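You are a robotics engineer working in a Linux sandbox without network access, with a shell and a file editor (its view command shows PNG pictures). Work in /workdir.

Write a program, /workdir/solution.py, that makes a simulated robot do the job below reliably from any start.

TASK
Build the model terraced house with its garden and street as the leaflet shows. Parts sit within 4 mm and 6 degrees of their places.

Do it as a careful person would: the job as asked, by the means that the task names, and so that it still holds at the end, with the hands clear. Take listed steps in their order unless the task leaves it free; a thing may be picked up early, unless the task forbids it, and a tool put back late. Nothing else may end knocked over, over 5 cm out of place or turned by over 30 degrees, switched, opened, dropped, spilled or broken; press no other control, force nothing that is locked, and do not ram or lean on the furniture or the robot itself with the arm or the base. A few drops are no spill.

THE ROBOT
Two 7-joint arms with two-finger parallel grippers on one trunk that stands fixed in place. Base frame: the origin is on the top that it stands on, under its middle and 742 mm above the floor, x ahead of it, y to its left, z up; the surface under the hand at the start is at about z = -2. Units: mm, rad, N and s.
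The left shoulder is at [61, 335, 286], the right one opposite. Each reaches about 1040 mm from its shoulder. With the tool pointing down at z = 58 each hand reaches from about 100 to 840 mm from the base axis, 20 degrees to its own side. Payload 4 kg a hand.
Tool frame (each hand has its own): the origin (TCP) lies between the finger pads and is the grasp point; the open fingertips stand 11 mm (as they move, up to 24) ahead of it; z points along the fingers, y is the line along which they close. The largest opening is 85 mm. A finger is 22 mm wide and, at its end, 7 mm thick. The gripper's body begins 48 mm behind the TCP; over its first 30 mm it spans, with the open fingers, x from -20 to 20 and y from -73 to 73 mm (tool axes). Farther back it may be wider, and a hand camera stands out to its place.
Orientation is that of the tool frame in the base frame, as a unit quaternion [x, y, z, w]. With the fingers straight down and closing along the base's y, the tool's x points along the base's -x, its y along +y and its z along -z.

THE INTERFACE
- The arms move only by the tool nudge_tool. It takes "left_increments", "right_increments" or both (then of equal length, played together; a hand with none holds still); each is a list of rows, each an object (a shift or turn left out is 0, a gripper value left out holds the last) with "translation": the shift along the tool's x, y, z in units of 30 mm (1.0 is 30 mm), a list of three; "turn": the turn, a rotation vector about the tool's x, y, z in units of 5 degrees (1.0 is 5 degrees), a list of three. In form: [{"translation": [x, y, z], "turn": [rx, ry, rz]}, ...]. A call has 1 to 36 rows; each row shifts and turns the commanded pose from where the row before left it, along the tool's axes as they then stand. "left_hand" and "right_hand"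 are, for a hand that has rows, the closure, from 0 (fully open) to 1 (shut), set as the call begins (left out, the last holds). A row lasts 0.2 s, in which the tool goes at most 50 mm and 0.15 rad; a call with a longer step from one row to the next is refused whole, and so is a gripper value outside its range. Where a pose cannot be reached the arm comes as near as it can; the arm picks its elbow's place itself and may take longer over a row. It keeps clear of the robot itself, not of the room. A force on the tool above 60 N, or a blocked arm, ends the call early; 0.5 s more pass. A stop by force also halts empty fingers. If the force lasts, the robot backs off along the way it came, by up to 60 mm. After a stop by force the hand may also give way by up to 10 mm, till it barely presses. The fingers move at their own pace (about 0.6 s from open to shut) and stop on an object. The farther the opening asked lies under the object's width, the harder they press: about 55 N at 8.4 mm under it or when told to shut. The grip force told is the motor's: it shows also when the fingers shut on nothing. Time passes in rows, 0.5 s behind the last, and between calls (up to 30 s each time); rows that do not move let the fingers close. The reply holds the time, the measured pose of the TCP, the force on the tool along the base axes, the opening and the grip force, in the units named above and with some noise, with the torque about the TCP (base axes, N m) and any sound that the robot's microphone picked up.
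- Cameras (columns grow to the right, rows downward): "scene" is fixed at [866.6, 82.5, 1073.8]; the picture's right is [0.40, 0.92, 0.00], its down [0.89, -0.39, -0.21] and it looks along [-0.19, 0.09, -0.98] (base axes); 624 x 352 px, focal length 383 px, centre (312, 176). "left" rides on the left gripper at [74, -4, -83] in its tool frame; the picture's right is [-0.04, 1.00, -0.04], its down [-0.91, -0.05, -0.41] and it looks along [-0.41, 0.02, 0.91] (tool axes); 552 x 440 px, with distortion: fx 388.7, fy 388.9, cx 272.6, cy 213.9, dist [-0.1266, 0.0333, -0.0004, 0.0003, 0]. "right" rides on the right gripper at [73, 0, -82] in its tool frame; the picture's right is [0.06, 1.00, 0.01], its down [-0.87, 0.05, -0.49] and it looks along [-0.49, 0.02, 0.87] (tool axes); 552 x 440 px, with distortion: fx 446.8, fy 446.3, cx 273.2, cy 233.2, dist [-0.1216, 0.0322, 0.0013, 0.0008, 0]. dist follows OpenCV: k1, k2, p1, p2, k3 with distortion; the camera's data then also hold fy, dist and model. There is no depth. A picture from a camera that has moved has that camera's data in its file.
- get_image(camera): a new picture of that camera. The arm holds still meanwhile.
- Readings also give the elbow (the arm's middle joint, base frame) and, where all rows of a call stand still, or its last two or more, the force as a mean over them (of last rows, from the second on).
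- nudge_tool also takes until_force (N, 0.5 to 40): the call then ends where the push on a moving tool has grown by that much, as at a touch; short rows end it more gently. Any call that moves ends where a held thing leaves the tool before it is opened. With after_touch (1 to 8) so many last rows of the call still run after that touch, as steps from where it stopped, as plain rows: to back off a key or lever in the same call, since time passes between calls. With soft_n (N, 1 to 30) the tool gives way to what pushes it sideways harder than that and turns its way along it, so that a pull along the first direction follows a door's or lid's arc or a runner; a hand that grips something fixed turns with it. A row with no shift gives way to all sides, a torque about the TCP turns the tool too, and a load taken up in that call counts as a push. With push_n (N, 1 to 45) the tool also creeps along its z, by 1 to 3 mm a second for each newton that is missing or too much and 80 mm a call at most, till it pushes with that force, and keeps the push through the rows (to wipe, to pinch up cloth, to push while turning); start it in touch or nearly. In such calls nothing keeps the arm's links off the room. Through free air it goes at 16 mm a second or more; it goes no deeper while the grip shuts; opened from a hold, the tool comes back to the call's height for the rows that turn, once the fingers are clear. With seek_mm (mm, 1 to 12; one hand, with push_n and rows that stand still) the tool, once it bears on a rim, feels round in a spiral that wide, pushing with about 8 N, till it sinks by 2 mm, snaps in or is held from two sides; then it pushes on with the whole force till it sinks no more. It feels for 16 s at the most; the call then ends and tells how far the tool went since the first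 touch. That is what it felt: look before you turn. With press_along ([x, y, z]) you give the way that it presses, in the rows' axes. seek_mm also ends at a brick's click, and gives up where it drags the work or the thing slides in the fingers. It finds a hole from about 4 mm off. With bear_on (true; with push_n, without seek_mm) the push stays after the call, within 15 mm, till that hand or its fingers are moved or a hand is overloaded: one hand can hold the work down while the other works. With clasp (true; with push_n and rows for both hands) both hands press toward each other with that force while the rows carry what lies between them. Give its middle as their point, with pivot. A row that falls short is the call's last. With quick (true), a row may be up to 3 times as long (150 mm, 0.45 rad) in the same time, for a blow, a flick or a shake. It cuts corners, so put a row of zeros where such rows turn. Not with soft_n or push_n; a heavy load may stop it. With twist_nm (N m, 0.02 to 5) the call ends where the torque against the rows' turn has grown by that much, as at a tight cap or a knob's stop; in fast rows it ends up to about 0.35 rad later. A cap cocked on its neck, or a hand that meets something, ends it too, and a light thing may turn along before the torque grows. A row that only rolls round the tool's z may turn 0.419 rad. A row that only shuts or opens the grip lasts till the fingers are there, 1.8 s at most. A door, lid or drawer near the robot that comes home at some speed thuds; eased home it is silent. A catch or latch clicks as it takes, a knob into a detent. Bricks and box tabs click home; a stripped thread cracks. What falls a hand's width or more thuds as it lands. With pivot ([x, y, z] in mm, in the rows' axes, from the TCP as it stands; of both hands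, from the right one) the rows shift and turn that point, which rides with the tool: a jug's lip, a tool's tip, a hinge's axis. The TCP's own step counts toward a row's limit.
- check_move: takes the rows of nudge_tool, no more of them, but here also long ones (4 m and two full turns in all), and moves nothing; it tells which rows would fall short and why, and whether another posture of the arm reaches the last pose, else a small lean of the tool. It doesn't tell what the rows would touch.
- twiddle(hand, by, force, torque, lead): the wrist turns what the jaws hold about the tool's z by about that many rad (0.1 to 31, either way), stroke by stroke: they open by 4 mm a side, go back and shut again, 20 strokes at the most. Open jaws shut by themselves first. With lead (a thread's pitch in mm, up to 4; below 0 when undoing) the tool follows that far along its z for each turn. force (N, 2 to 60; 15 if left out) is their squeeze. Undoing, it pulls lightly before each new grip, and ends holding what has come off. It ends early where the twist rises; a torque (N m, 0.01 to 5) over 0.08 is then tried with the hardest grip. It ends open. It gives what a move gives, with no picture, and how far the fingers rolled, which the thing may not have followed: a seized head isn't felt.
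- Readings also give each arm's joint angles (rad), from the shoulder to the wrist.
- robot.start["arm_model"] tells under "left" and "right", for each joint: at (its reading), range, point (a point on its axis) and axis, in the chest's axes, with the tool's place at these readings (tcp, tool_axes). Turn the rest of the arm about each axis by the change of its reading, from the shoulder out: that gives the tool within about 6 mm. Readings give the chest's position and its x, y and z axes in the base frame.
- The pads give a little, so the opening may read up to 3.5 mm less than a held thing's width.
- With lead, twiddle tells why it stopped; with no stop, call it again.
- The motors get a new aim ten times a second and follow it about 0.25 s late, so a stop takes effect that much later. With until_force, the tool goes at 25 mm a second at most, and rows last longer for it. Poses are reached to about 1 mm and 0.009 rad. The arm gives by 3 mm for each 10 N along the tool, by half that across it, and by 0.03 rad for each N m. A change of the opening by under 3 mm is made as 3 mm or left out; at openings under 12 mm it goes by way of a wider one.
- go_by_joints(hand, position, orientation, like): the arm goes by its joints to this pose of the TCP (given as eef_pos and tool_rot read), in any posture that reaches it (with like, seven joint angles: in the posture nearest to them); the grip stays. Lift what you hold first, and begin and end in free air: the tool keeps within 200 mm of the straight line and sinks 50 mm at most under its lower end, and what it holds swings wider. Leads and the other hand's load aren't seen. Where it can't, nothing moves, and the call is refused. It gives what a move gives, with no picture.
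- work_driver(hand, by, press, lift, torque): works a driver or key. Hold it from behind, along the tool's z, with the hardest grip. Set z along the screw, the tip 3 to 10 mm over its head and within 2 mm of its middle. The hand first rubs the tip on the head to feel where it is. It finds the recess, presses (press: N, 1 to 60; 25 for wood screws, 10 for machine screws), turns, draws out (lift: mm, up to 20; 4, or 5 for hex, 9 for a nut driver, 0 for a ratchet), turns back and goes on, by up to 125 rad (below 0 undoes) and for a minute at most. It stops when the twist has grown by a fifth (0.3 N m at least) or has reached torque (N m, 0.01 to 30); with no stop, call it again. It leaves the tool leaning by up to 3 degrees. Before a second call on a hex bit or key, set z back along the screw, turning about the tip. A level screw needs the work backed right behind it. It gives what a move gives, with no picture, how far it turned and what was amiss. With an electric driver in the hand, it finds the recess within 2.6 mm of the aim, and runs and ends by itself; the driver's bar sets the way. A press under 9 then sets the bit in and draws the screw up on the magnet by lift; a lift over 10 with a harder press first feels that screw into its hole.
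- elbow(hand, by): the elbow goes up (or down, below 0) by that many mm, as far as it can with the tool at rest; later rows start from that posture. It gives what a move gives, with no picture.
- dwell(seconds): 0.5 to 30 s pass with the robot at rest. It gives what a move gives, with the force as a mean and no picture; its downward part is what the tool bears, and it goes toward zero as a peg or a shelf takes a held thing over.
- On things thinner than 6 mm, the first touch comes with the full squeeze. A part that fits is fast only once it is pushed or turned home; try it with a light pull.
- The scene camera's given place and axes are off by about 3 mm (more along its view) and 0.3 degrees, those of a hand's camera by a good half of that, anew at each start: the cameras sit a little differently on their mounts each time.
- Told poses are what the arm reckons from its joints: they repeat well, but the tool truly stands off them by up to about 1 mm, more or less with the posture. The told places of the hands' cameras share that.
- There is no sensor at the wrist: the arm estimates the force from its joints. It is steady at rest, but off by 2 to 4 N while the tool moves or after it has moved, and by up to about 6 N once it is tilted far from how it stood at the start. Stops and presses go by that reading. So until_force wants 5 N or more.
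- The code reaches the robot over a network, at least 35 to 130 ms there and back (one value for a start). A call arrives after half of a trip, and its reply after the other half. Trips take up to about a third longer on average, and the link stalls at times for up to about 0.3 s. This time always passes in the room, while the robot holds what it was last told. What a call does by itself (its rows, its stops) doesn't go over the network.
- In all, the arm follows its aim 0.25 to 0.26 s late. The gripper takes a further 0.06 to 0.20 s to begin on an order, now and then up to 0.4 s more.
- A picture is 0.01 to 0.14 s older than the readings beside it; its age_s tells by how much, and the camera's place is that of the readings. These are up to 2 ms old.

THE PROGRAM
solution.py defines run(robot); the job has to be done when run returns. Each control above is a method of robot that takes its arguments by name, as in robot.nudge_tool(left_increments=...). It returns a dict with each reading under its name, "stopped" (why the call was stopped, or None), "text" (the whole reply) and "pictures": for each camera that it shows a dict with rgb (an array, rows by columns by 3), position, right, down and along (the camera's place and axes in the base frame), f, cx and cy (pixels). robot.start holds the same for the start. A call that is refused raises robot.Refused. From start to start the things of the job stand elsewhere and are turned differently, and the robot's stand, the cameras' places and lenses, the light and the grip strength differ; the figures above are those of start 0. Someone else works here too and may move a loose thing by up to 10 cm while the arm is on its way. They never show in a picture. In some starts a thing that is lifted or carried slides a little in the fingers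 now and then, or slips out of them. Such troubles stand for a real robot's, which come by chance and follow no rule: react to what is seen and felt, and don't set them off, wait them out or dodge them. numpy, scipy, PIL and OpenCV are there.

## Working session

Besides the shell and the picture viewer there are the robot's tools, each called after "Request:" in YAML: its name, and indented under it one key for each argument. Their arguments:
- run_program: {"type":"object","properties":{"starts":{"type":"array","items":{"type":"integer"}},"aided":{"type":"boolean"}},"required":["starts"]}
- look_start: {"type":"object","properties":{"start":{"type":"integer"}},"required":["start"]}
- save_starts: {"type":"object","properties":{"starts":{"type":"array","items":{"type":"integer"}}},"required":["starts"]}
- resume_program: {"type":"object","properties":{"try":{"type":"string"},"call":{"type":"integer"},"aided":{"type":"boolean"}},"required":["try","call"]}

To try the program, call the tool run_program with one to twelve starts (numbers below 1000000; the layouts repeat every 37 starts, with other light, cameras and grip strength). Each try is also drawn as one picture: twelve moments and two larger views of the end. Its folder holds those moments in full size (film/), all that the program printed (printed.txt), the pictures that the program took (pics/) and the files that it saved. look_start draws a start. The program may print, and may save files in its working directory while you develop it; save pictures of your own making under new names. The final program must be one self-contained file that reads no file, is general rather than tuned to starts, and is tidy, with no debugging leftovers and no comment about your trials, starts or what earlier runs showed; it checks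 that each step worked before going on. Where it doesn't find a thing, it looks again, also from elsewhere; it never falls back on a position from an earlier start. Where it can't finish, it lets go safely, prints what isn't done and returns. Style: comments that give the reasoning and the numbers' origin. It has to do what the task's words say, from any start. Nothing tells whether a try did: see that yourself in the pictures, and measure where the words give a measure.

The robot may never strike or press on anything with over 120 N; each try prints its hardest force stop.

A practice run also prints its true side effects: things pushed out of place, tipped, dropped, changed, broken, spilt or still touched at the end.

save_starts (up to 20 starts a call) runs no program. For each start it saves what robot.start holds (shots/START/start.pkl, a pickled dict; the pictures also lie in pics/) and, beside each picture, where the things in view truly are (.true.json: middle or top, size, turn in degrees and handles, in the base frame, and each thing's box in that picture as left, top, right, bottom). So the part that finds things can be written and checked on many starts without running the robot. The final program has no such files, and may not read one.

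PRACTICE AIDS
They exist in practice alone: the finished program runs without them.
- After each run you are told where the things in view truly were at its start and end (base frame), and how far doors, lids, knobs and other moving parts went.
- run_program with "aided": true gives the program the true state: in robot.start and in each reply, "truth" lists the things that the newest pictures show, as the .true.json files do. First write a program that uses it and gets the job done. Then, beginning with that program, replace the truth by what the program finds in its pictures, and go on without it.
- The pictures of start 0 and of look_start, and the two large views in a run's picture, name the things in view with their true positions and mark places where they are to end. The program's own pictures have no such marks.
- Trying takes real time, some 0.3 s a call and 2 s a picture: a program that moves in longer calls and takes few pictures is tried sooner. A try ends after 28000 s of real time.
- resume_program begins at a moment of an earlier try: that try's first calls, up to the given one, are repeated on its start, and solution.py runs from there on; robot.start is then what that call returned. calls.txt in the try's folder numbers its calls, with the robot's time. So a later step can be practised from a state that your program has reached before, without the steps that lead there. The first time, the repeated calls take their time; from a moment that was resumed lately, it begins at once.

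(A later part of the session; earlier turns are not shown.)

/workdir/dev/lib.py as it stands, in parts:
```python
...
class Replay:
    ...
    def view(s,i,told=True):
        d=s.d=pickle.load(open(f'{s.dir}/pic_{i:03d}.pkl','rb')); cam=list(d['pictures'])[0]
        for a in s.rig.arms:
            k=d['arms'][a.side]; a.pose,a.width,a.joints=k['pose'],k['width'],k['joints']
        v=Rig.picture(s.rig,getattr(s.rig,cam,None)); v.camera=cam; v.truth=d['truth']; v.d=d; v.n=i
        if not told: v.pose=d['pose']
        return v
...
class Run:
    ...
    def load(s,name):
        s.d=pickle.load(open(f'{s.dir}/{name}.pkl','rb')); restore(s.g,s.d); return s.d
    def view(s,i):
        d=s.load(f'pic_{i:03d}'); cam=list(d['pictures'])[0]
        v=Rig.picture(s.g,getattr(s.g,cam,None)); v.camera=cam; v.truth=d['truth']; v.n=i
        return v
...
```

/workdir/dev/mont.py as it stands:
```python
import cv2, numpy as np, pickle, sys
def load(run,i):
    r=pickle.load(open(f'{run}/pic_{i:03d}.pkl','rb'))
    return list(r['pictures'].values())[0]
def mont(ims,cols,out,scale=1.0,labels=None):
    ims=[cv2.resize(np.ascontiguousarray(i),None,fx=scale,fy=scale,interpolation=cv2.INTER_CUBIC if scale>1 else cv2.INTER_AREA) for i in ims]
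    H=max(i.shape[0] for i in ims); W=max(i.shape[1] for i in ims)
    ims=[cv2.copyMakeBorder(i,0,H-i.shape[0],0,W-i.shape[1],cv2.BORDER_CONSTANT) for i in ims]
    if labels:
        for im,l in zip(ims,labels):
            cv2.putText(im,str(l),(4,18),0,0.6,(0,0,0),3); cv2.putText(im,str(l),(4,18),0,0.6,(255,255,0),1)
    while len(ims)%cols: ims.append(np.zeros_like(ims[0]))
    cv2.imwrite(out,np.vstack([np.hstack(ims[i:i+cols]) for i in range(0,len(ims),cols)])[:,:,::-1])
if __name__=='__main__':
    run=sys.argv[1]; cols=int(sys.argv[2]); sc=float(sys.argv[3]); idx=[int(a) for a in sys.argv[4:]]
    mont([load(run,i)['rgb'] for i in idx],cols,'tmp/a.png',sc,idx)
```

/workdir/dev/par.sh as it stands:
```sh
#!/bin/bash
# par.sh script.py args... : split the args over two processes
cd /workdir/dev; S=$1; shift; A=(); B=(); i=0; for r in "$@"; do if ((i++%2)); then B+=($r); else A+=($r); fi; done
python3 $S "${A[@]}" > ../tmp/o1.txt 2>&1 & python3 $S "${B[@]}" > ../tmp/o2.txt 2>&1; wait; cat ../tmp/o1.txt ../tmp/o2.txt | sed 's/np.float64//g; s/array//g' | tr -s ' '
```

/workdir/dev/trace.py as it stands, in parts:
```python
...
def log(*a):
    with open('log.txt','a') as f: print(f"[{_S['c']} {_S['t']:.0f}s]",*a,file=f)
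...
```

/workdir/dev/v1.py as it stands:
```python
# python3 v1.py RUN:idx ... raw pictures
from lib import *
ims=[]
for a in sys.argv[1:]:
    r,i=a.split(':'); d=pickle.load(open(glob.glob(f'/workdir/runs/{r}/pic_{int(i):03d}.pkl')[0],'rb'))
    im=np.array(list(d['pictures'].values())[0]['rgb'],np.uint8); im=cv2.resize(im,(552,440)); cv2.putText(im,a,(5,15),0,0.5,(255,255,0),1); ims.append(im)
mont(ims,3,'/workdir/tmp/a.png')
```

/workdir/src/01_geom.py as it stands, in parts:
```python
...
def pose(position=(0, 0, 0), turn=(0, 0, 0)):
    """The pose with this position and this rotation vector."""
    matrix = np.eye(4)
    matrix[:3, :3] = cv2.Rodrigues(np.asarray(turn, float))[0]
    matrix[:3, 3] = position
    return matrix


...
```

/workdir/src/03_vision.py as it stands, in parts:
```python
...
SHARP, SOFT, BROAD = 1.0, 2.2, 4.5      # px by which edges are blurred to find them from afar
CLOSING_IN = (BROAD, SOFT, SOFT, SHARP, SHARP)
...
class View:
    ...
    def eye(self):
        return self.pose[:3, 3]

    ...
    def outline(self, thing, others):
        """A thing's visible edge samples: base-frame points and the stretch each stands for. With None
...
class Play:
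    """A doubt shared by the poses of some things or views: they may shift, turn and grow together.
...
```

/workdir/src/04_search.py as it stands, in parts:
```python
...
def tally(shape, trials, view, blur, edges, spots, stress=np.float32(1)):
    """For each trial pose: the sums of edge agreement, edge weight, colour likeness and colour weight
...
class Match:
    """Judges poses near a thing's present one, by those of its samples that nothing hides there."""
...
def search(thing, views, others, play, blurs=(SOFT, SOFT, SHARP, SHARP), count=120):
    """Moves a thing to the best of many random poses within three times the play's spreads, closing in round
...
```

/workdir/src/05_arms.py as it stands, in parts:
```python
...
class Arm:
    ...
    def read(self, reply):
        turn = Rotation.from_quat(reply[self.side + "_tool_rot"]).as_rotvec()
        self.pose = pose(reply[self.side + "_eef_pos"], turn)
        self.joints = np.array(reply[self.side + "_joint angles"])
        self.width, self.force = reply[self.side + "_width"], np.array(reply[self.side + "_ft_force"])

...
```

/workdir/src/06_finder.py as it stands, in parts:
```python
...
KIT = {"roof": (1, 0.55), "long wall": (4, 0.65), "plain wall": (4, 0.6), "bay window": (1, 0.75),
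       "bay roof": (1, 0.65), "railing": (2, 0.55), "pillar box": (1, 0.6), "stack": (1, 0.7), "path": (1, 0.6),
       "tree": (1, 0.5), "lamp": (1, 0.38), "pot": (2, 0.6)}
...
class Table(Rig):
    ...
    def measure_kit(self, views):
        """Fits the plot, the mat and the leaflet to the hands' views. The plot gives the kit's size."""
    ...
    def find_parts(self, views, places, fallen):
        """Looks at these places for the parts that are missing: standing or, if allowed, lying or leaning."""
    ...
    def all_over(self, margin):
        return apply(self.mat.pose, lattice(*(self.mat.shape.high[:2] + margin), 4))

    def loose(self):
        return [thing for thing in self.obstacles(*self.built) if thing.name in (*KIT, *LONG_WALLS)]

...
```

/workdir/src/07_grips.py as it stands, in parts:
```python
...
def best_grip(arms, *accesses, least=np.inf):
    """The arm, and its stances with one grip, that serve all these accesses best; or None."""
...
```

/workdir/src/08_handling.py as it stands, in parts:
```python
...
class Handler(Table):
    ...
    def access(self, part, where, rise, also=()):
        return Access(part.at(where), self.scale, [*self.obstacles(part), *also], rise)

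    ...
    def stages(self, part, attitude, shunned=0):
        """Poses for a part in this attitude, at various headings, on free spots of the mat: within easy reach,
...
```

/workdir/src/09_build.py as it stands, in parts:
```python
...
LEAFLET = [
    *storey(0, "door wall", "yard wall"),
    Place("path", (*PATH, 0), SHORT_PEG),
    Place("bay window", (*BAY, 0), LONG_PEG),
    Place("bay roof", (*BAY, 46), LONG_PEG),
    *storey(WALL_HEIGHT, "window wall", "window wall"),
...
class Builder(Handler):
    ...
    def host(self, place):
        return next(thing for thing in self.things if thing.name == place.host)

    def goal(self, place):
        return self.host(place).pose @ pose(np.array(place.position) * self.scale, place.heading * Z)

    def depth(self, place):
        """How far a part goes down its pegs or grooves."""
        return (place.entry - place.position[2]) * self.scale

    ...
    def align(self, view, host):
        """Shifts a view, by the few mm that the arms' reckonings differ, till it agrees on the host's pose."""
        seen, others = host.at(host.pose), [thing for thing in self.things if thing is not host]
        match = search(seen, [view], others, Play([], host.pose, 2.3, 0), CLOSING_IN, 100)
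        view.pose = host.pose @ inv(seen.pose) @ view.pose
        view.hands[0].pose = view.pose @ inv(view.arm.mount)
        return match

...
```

```bash
cd /workdir; ls runs/023_start80 | grep -v pic_; cat runs/023_start80/printed.txt | tail; tail -4 runs/023_start80/log.txt | cut -c1-200; tail -2 runs/023_start80/calls.txt | cut -c1-200; for r in runs/023_*; do echo $r; grep -E "MISHAP|shift|handover" $r/log.txt | cut -c1-110 | head -14; done
```

```text
calls.txt
film
film.png
log.txt
moves.txt
pics
printed.txt
solution.py
start.pkl
[87 110s] survey 0.99 [('plot', array([516.39,  39.73,  12.09]), 0.62), ('mat', array([555.21,  25.89,   0.71]), 0.51), ('leaflet', array([343.04, -46.93,  -6.72]), 0.71)]
86 102.6 s nudge_tool
87 109.5 s go_by_joints
runs/023_start74
[521 957s] MISHAP the plot is not where it was
runs/023_start76
[312 585s]  shift bay roof [606.7  349.35   5.88] [0. 0. 1.] left
runs/023_start78
[318 607s]  shift bay roof [595.06 326.76  -0.19] [0. 0. 1.] left
runs/023_start79
[505 942s] MISHAP the roof is not where it was
runs/023_start80
runs/023_start81
[1082 1923s] MISHAP no path is to be found
[1182 2080s] MISHAP no path is to be found
[1282 2226s] MISHAP no path is to be found
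[1382 2371s] MISHAP no path is to be found
[1482 2530s] MISHAP no path is to be found
[1582 2692s] MISHAP no path is to be found
[1682 2842s] MISHAP no path is to be found
[1782 2995s] MISHAP no path is to be found
runs/023_start82
runs/023_start83
[291 558s] MISHAP the bay window is not where it was
[532 1026s] MISHAP the window wall has slipped out
runs/023_start84
[100 120s] MISHAP the plain wall has slipped out
[312 515s] MISHAP the path is not where it was
[812 1434s] MISHAP the railing has slipped out
[867 1517s]  shift railing [480.03 250.97  12.  ] [-0.97 -0.25 -0.  ] left
[891 1564s]  shift railing [479.85 251.6   12.  ] [-0.96 -0.3  -0.  ] left
[915 1612s]  shift railing [479.05 240.44  12.  ] [-0.9   0.43 -0.  ] left
[939 1657s]  shift railing [479.32 241.03  12.  ] [-0.92  0.39 -0.  ] left
[964 1702s]  shift railing [479.56 241.64  12.  ] [-0.94  0.35 -0.  ] left
[984 1742s] MISHAP the railing does not stay put
[1036 1814s]  shift railing [479.7  242.29  13.16] [-0.95  0.31 -0.11] left
[1061 1864s]  shift railing [479.88 242.89  13.16] [-0.96  0.27 -0.11] left
[1085 1911s]  shift railing [480.04 243.49  13.16] [-0.97  0.23 -0.11] left
[1109 1961s]  shift railing [480.17 244.1   13.16] [-0.98  0.19 -0.11] left
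[1133 2004s]  shift railing [480.28 244.72  13.16] [-0.98  0.15 -0.11] left
runs/023_start85
[308 553s]  shift bay window [612.98 256.51   0.34] [0. 0. 1.] left
[365 670s]  shift bay roof [624.31 375.02   0.34] [0. 0. 1.] left
[640 1162s] MISHAP the plot is not where it was
[721 1290s] MISHAP the plot is not where it was
```

```bash
cd /workdir/dev; cat /sys/fs/cgroup/memory.events /sys/fs/cgroup/memory.peak 2>/dev/null; dmesg 2>/dev/null | tail -3; cat > f9.py <<'E'
import lib, resource
from lib import *
def lg(*a): print(str(a)[:60],resource.getrusage(0).ru_maxrss//1000,'MB',round(time.process_time()),flush=True)
lib.log=lg
r=Run(sys.argv[1]); g=r.g; V=[r.view(i) for i in range(3,21)]; g.measure_kit(V); lg('kit')
g.missing=[name for name,(count,_) in KIT.items() for _ in range(count)]
g.find_parts(V,g.all_over(100),False)
E
python3 -X faulthandler f9.py 023_start80 2>&1 | awk 'NR<5 || NR>18'; echo rc $?
```

```text
('kit',) 333 MB 7
('  find', 'roof', (array([403.36, 273.38,  43.75]), array([ 632 MB 33
('  find', 'long wall', (array([ 612.34, -192.56,   32.64]), 632 MB 40
('  find', 'long wall', (array([ 493.29, -193.68,   33.3 ]), 632 MB 47
('  find', 'lamp', (array([483.37, 407.88,  41.91]), array([ 632 MB 120
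('  find', 'pot', (array([ 677.92, -254.23,   10.7 ]), array 632 MB 121
('  find', 'pot', (array([621.51, 207.27,  11.13]), array([0 632 MB 122
rc 0
```

```bash
cd /workdir; cat > rg.sh <<'E'
#!/bin/bash
# ./rg.sh RUN FROM TO [exclude-regex]: log lines of a range of calls
awk -F'[][ ]' -v a=$2 -v b=$3 '$2>=a && $2<=b' /workdir/runs/$1/log.txt | grep -v -E "${4:-zzzz}" | tr -s ' ' | sed 's/\[ /[/g; s/ \]/]/g; s/ [0-9]*s\]/]/; s/array//g' | cut -c1-215
E
chmod +x rg.sh; ./rg.sh 023_start74 505 550 "hover|shut"; echo; ./rg.sh 023_start79 490 510; echo; ./rg.sh 023_start85 625 665 "hover|shut"; ./rg.sh 023_start85 715 722;  echo; for r in runs/023_*; do n=$(grep -n " house " $r/log.txt | awk -F: '{print $1}' | tail -1); [ $r = runs/023_start81 ] && n=$(grep -n " house " $r/log.txt | awk -F: '{print $1}' | head -1); [ -n "$n" ] && tail -n +$n $r/log.txt | grep "in place" | sed -E 's/.*in place ([a-z ]+) [0-9]+ ([0-9.]+).*/\1 \2/' | tr '\n' ','; echo; done
```

```text
[505] review roof 1.0 0.97 [-0.33 0.43 0.11] 111
[505] plan left [443.72 411.62 50.27] w 6 tip [0. 0. 48.98] cost 0.0 0.0 z [0. 0. -1.]
[518] watch -2.36 [-256.95 -148.35 119.87]
[521] MISHAP the plot is not where it was
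[547] house 115 0.53 [2.85 -2.53 -0.18]

[491] in place window wall 107 1.04 [-0.37 -0.85 0.77]
[496] == roof
[500] review roof 1.0 1.16 [0.33 -0.75 -0.37] 109
[500] plan left [515.87 320.19 48.73] w 6 tip [0. 0. 49.33] cost 0.0 0.0 z [0. 0. -1.]
[505] hover 110 0.09 [1.44 0.94 0.] [0. 0. 2.02]
[505] MISHAP the roof is not where it was

[637] watch -2.12 [-148.35 -256.95 119.87]
[640] MISHAP the plot is not where it was
[718] watch -1.56 [-148.35 -256.95 119.87]
[721] MISHAP the plot is not where it was

path 0.76,bay roof 0.94,roof 1.02,stack 0.89,pot 1.11,pot 1.12,railing 0.92,railing 0.95,tree 1.19,pillar box 0.91,lamp 1.31,
path 0.55,bay roof 0.84,roof 0.98,stack 0.96,pot 1.04,pot 1.12,railing 0.87,railing 0.76,tree 1.14,pillar box 0.84,lamp 1.29,
path 0.45,bay roof 0.84,roof 1.04,stack 0.89,pot 1.12,pot 1.11,railing 0.78,railing 0.75,tree 1.19,pillar box 0.91,lamp 1.36,
path 0.55,bay roof 0.86,roof 0.98,stack 0.96,pot 1.09,pot 1.1,railing 0.89,railing 0.86,tree 1.14,pillar box 0.91,lamp 1.2,

path 0.44,path 0.41,
path 0.5,bay roof 0.76,roof 1.07,stack 0.89,pot 1.03,pot 1.09,railing 0.82,railing 0.76,tree 1.21,pillar box 0.9,lamp 1.23,
path 0.56,bay roof 0.91,roof 1.04,stack 0.99,pot 1.04,pot 1.06,railing 0.99,railing 0.98,tree 1.23,pillar box 0.57,lamp 1.27,

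path 0.8,bay roof 0.89,roof 1.05,stack 0.97,pot 1.12,pot 1.19,railing 0.9,railing 0.95,tree 1.3,pillar box 0.82,lamp 1.31,
```

```bash
cd /workdir/dev; grep -E "in place path| house " ../runs/023_start81/log.txt | head -4 | cut -c1-80; grep -E "house " ../runs/023_start85/log.txt | cut -c1-60; ./../rg.sh 023_start79 506 570 "walls" | head; python3 v1.py 023_start74:113 023_start74:114 023_start79:110 023_start85:133 023_start85:134 023_start81:186
```

```text
[278 490s]   in place path 63 0.94 [-0.2  -0.46  0.43]
[855 1576s]   house 189 0.6 [ 0.95 -0.27 -0.24]
[855 1576s]   in place path 189 0.44 [-0.05 -0.46  1.38]
[877 1604s]   house 194 0.58 [-0.16  0.19  0.6 ]
[666 1201s]   house 137 0.56 [ 1.15 -0.02  0.2 ]
[747 1332s]   house 152 0.54 [ 0.08  0.28 -0.07]
[1152 2100s]   house 241 0.57 [1.05 1.1  0.64]
[530] house 111 0.47 [1.28 -0.42 0.75]
[556] find roof (([547.62, 297.11, 47.42]), ([0., 0., 1.]), 1.28)
[556] == roof
[560] review roof 1.0 1.15 [-0.13 0.29 -0.44] 122
[560] plan left [547.62 297.11 48.73] w 6 tip [0. 0. 49.33] cost 0.0 0.0 z [0. 0. -1.]
[565] hover 123 1.21 [-1.41 0.88 0.] [0. 0. 0.17]
[568] shut 5.9 6.0 [-0.11 0.31 -0.15]
```

View /workdir/tmp/a.png

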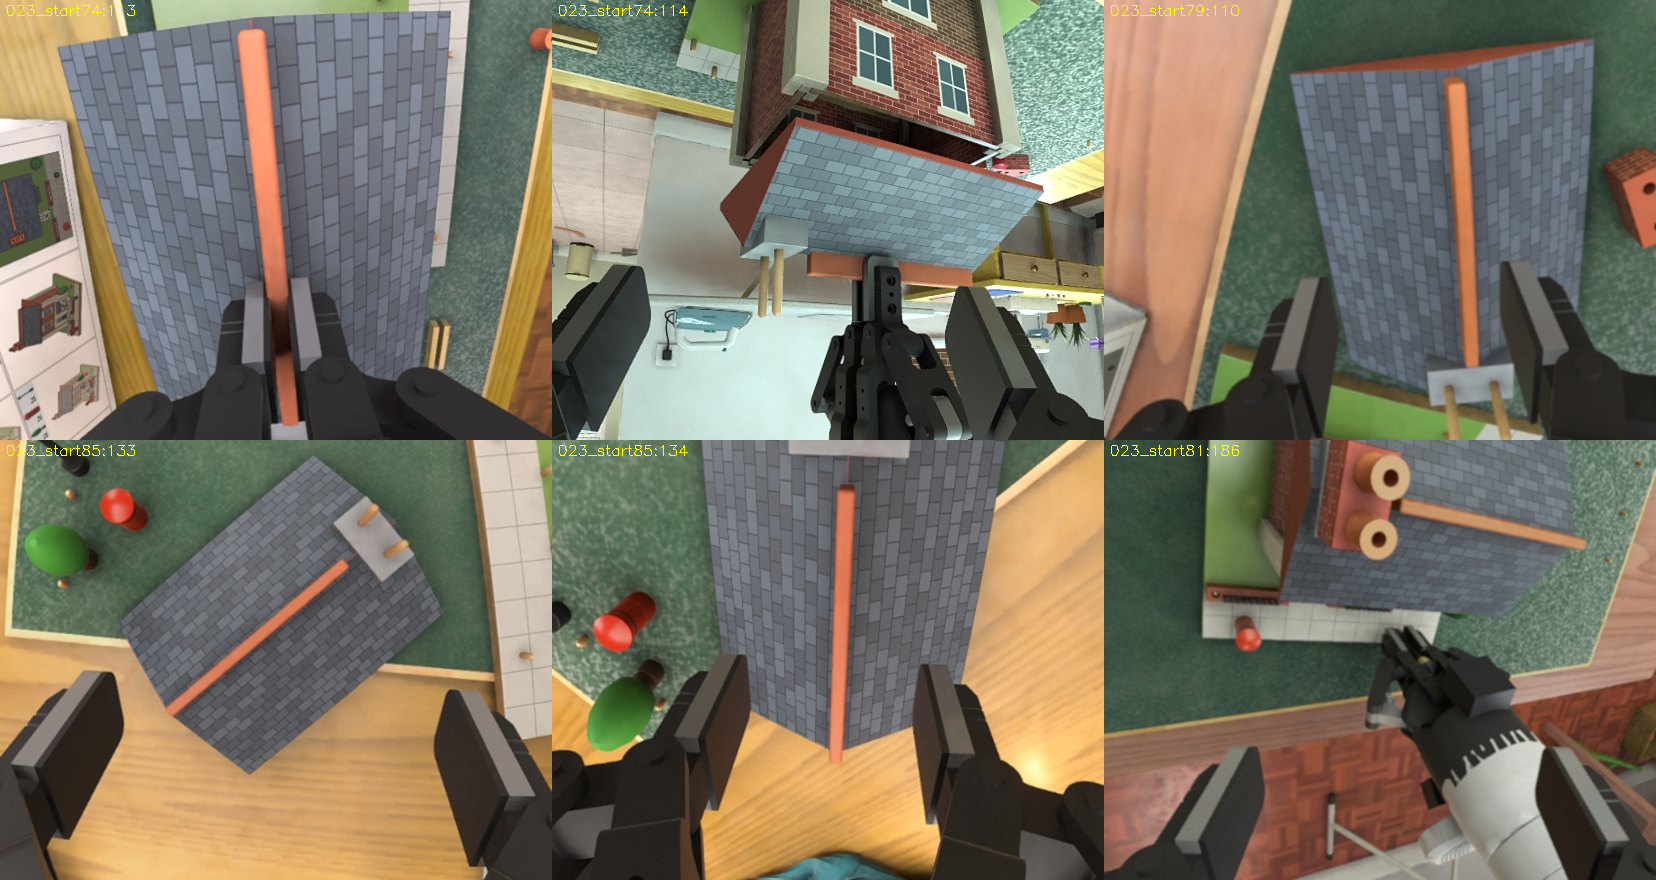

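```bash
cd /workdir; cat > st.py <<'E'
# python3 st.py 'RUN*' : per-step statistics over runs
import glob,re,sys,numpy as np
from collections import defaultdict
S=defaultdict(lambda:defaultdict(list))
for f in sorted(sum((glob.glob(f'runs/{a}/log.txt') for a in sys.argv[1:]),[])):
    k=0; name=None; cur=defaultdict(list)
    for l in open(f):
        if '== ' in l: name=l.split('== ')[1].strip()
        if not name: continue
        if ' measure ' in l: cur['m'].append(list(map(float,l.split(' m [')[1].strip(' ]\n').split())))
        if ' off ' in l: cur['off'].append(1)
        if ' lower ' in l: cur['left'].append(float(l.split('left ')[1].split()[0]))
        if ' hover ' in l: cur['h'].append(float(l.split('hover ')[1].split()[1]))
        if ' in place ' in l and cur['m']:
            s=S[(k,name)]; m=np.array(cur['m']); s['tries'].append(len(cur['off'])); s['left'].append(cur['left'][-1]); s['host'].append((m[:,2]+m[:,3]).min()); s['part'].append(m[:,1].min()); s['h'].append(cur['h'][-1])
            s['ip'].append(float(re.search(r'in place [a-z ]+ \d+ ([\d.]+)',l)[1])); k+=s['ip'][-1]>0.45; cur=defaultdict(list)
for (k,n),s in sorted(S.items()): print(k,n[:9],'tries',''.join(str(min(t,9)) for t in s['tries']),'left %.1f..%.1f'%(min(s['left']),max(s['left'])),*[f'{a} {min(s[a]):.2f}/{np.median(s[a]):.2f}' for a in ('h','host','part','ip')])
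E
python3 st.py '023*'; ./rg.sh 023_start85 760 830 "hover|shut|review|find|walls" | head -24; grep -h -B1 -A3 -E "^.*== roof" runs/023_start8[123]/log.txt | grep -c measure
```

```text
0 plain wal tries 111111111 left -0.1..1.4 h 0.68/1.08 host 0.94/1.10 part 0.51/0.57 ip 0.81/1.05
1 plain wal tries 111111111 left 0.5..1.6 h 0.76/1.09 host 1.00/1.09 part 0.53/0.57 ip 1.05/1.12
2 door wall tries 111111111 left -1.1..0.9 h 0.98/1.07 host 0.69/1.07 part 0.59/0.71 ip 0.65/1.01
3 yard wall tries 111111111 left -1.8..1.3 h 0.76/1.05 host 0.71/1.06 part 0.39/0.56 ip 0.84/1.02
4 path tries 111111111 left -0.1..0.8 h 1.18/1.32 host 0.92/0.99 part 0.13/0.18 ip 0.84/0.94
5 bay windo tries 111111111 left -0.1..0.6 h 0.76/1.04 host 0.92/1.07 part 0.29/0.47 ip 0.81/0.97
6 bay roof tries 111111111 left 0.1..0.6 h 0.75/0.91 host 0.88/1.07 part 0.26/0.34 ip 0.89/1.00
7 plain wal tries 121111111 left -0.0..1.3 h 0.90/1.08 host 0.93/1.00 part 0.51/0.57 ip 0.87/1.11
8 plain wal tries 111112111 left 0.3..1.7 h 0.48/1.04 host 0.87/1.03 part 0.48/0.54 ip 0.87/1.12
9 window wa tries 111111111 left -0.5..1.2 h 0.97/1.05 host 0.55/0.93 part 0.57/0.62 ip 0.84/1.03
10 window wa tries 111112111 left -0.7..1.2 h 0.96/1.00 host 0.56/0.96 part 0.50/0.59 ip 0.92/1.04
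11 roof tries 111111111 left -2.5..0.6 h 1.00/1.22 host 0.45/0.58 part 0.24/0.59 ip 0.94/1.17
12 stack tries 111111111 left 0.6..1.6 h 0.87/1.06 host 1.05/1.19 part 0.06/0.39 ip 0.92/0.98
13 pot tries 111111111 left 0.6..1.4 h 1.06/1.15 host 1.12/1.25 part 0.00/0.20 ip 0.92/1.00
14 pot tries 111111111 left 0.6..3.0 h 1.09/1.17 host 1.10/1.25 part 0.00/0.00 ip 0.70/0.97
15 railing tries 111111111 left 0.2..1.2 h 0.84/1.21 host 0.67/0.80 part 0.15/0.21 ip 0.75/0.97
16 railing tries 11111111 left -0.1..0.9 h 0.66/0.75 host 0.66/0.86 part 0.14/0.23 ip 0.67/0.74
17 tree tries 11111111 left -0.8..1.5 h 0.91/1.19 host 0.74/0.83 part 0.07/0.31 ip 0.94/1.07
18 pillar bo tries 11111111 left 0.7..1.4 h 0.68/1.22 host 0.65/0.80 part 0.15/0.26 ip 0.76/0.92
19 lamp tries 11111111 left -0.6..1.5 h 1.22/1.51 host 0.65/0.81 part 0.00/0.17 ip 1.30/1.48
[782] == roof
[786] plan left [517.06 305.44 43.39] w 6 tip [-0.59 0. 51.45] cost 0.04 0.04 z [0.17 0.02 -0.98]
[799] watch -1.24 [-361.6 0. 146.1]
[802] measure 165 part [-2.11 -0.29 -0.76] [0.01 -0.04 0.] host [-1.04 -0.55 -0.03] -0.16 side [-0.47 -0.26 -0.25] g [1.17 1.11 1.13 0.55 0.54] m [0.66 0.59 0.07 0.38]
[805] measure 167 part [-2.04 -0.29 -0.52] [0.01 -0.05 0.] host [0.9 0.03 -0.28] 0.01 side [0.63 -0.27 -0.65] g [1.19 1.14 1.14 0.54 0.58] m [0.62 0.6 0.16 0.39]
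[805] off [0.18 -0.05 0.23] [-0.11 -0.18 0.23]
[806] lower 10.1 left 0.4 [-0.6 0. 0.9] [-0.5 -0.1]
[810] in place roof 169 1.06 [-0.28 -0.65 -0.61]
[815] == stack
[819] plan left [651.06 470.33 12.08] w 39 tip [0. 0. 3.49] cost 0.0 0.1 z [0. 0. -1.]
0
```

```bash
cd /workdir/dev; cat > b7.py <<'E'
import lib,re
from lib import *
for run in sys.argv[1:]:
    r=Run(run); g=r.g; L=open(r.dir+'/log.txt').read().split('== ')
    for blk in L:
        if blk.startswith('roof') and ' watch ' in blk:
            i=int(re.search(r'hover (\d+)',blk)[1])+1
            own,side=r.view(i),r.view(i+1); host=g.plot; before=host.pose; sp=side.pose; own.arm.load.pose=own.arm.pose@own.arm.hold
            s0=g.align(side,host); d0=(side.pose-sp)[:3,3]; side.pose=sp
            n=len(own.outline(host,g.things)[0])
            m=search(host,[own],g.things,Play([],pose(own.arm.pose[:3,3]),(1.8,1.8,0),(0,0,0.4)),CLOSING_IN,80); s1=g.align(side,host)
            M=Match(host,[side],g.things); t=sum(tally(host.shape,host.pose[None],v,SHARP,*k) for v,*k in M.samples)[:,0]
            print(run[-2:],i,'n',n,'own %.2f'%m,(host.pose-before)[:2,3],'side %.2f'%s1,'without %.2f'%s0,d0,'edge %.2f col %.2f'%(t[0]/t[1],t[2]/t[3]),'MISHAP' in blk)
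E
./par.sh b7.py 023_start{74,76,78,79,81,82,83,84,85}
```

```text
74 113 n 144 own 0.10 [-1.45 0.92] side 0.17 without 0.20 [2.67 0.76 0.38] edge 0.35 col 0.97 True
74 128 n 177 own 0.17 [-2.54 -1.36] side 0.34 without 0.34 [2.86 0.17 2.91] edge 0.51 col 0.94 False
78 115 n 256 own 0.25 [ 0.27 -1.01] side 0.35 without 0.36 [ 1.53 -0.35 -0.39] edge 0.56 col 0.90 False
81 115 n 107 own 0.07 [-0.62 -0.01] side 0.33 without 0.35 [0.44 0.1 0.85] edge 0.47 col 0.96 False
83 143 n 182 own 0.11 [-2.05 -2.55] side 0.29 without 0.29 [-0.14 0.44 -0.25] edge 0.45 col 0.91 False
85 135 n 83 own 0.00 [0. 0.] side 0.33 without 0.33 [-0.05 0.67 -0.43] edge 0.52 col 0.95 True
85 150 n 0 own 0.00 [0. 0.] side 0.33 without 0.33 [0.81 0.34 0.21] edge 0.55 col 0.92 True
85 165 n 121 own 0.09 [-0.61 -0.43] side 0.30 without 0.31 [ 1.51 0.22 -0.57] edge 0.46 col 0.96 False
76 115 n 213 own 0.31 [-1.17 -0.26] side 0.32 without 0.33 [-0.35 0.24 -0.78] edge 0.55 col 0.99 False
79 124 n 108 own 0.00 [0. 0.] side 0.37 without 0.37 [ 1.61 -0.88 0.62] edge 0.56 col 0.87 False
82 117 n 298 own 0.37 [ 1.83 -0.82] side 0.29 without 0.30 [-0.5 -0.65 -1.66] edge 0.53 col 0.78 False
84 137 n 163 own 0.23 [0.56 0.96] side 0.35 without 0.36 [ 1.07 -1.25 -0.41] edge 0.54 col 0.90 False
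```

```bash
cd /workdir/dev; ../rg.sh 023_start84 800 895 "walls"; cat > p6.py <<'E'
import lib
from lib import *
for a in sys.argv[1:]:
    run,c=a.split(':'); r=Run(run); r.load(c); g=r.g; place=[p for p in LEAFLET if p not in g.built.values()][0]
    part=min([p for p in g.loose() if p.name==place.name],key=lambda p:p.pose[2,2]); A=g.access(part,part.pose,30); pl=best_grip(g.arms,A)
    P=g.access(part,g.goal(place),g.depth(place)+18); ideal=best_grip(g.arms,P); both=best_grip(g.arms,P,A)
    print(a,part.middle,part.pose[:3,2],'pick',pl and round(pl.cost,2),'ideal',round(ideal.cost,2),ideal.stances[0].width,'both',both and round(both.cost,2))
    for att in (pose(-part.pose[:3,3])@part.pose,np.eye(4)):
        for st in list(g.stages(part,att))[:6]:
            S=g.access(part,st,30); p1=best_grip(g.arms,A,S); p2=best_grip(g.arms,P,S); print('  ',st[:3,3],st[:3,0],st[:3,2],p1 and round(p1.cost,2),p2 and round(p2.cost,2))
E
./par.sh p6.py 023_start84:pic_193 023_start84:pic_196
```

```text
[804] hover 176 0.99 [-0.75 0.01 0.] [0. 0. 0.02]
[807] ground 0.74
[809] shut 65.5 65.5 [0.9 -0.32 0.07]
[812] MISHAP the railing has slipped out
[837] house 177 0.6 [0.56 -0.1 0.6]
[863] find railing (([675.12, 190.52, 12.2]), ([-0., 1., -0.]), 1.09)
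[863] == railing
[867] review railing 1.0 1.13 [0.04 0.54 -2.09] 188
[867] shift railing [480.03 250.97 12.] [-0.97 -0.25 -0.] left
[872] hover 189 0.99 [-0.39 0.36 0.] [0. -0. -0.09]
[875] ground 0.65
[877] shut 65.5 65.5 [0.73 0.76 0.69]
[882] lower 20.5 left 0.9 [1.5 -1.1 -0.9] [0.6 -0.2]
[891] review railing 1.0 0.88 [-0.34 -1.06 0.04] 190
[891] shift railing [479.85 251.6 12.] [-0.96 -0.3 -0.] left
023_start84:pic_193 [465.13 247.05 11.95] [-0.96 -0.3 -0. ] pick 0.58 ideal 1.65 65.484 both None
 [479.05 240.44 12. ] [-0.43 -0.9 -0. ] [-0.9 0.43 -0. ] 0.62 None
 [479.65 252.22 12. ] [ 0.34 -0.94 -0. ] [-0.94 -0.34 -0. ] 0.62 None
 [471.74 260.96 12. ] [ 0.9 -0.43 -0. ] [-0.43 -0.9 -0. ] 0.62 None
 [470.3 232.53 12. ] [-0.94 -0.34 -0. ] [-0.34 0.94 -0. ] 0.62 None
 [459.96 261.56 12. ] [ 0.94 0.34 -0. ] [ 0.34 -0.94 -0. ] 0.62 None
 [458.53 233.13 12. ] [-0.9 0.43 -0. ] [ 0.43 0.9 -0. ] 0.62 None
 [465.64 227.05 6.1 ] [-0.74 0.68 0. ] [0. 0. 1.] None 1.73
 [465.64 227.05 6.1 ] [-1. -0.04 0. ] [0. 0. 1.] None 1.73
 [465.64 227.05 6.1 ] [-0.68 -0.74 0. ] [0. 0. 1.] None 1.82
 [463.61 307.03 6.1 ] [-0.04 1. 0. ] [0. 0. 1.] None 1.73
 [463.61 307.03 6.1 ] [-0.74 0.68 0. ] [0. 0. 1.] None 1.73
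 [463.61 307.03 6.1 ] [-1. -0.04 0. ] [0. 0. 1.] None 1.73
023_start84:pic_196 [465.13 247.05 11.95] [-0.92 0.39 -0. ] pick 0.58 ideal 1.65 65.484 both None
 [479.56 241.64 12. ] [-0.35 -0.94 -0. ] [-0.94 0.35 -0. ] 0.62 None
 [479.16 253.43 12. ] [ 0.41 -0.91 -0. ] [-0.91 -0.41 -0. ] 0.62 None
 [470.54 261.47 12. ] [ 0.94 -0.35 -0. ] [-0.35 -0.94 -0. ] 0.62 None
 [471.51 233.02 12. ] [-0.91 -0.41 -0. ] [-0.41 0.91 -0. ] 0.62 None
 [458.75 261.07 12. ] [ 0.91 0.41 -0. ] [ 0.41 -0.91 -0. ] 0.62 None
 [459.73 232.62 12. ] [-0.94 0.35 -0. ] [ 0.35 0.94 -0. ] 0.62 None
 [465.64 227.05 6.1 ] [-0.74 0.68 0. ] [0. 0. 1.] None 1.73
 [465.64 227.05 6.1 ] [-1. -0.04 0. ] [0. 0. 1.] None 1.73
 [465.64 227.05 6.1 ] [-0.68 -0.74 0. ] [0. 0. 1.] None 1.82
 [463.61 307.03 6.1 ] [-0.04 1. 0. ] [0. 0. 1.] None 1.73
 [463.61 307.03 6.1 ] [-0.74 0.68 0. ] [0. 0. 1.] None 1.73
 [463.61 307.03 6.1 ] [-1. -0.04 0. ] [0. 0. 1.] None 1.73
```

```bash
cd /workdir && ls && wc -l src/*.py && cat mk.sh
```

```text
__pycache__
dev
lg.sh
mk.sh
pics
rg.sh
rs.sh
runs
shots
sm.py
solution.py
src
st.py
start0
tmp
    84 src/01_geom.py
   363 src/02_shapes.py
   221 src/03_vision.py
   176 src/04_search.py
   330 src/05_arms.py
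   295 src/06_finder.py
   181 src/07_grips.py
   201 src/08_handling.py
   310 src/09_build.py
  2161 total
#!/bin/bash
# dev build: ./mk.sh [extra dev files]; final build: ./mk.sh final
cd /workdir
if [ "$1" = final ]; then cat src/*.py | grep -v -E '^\s*log\(|# DEV$' > solution.py; else cat src/*.py "$@" dev/trace.py > solution.py; fi
python3 -m py_compile solution.py && wc -l solution.py
```

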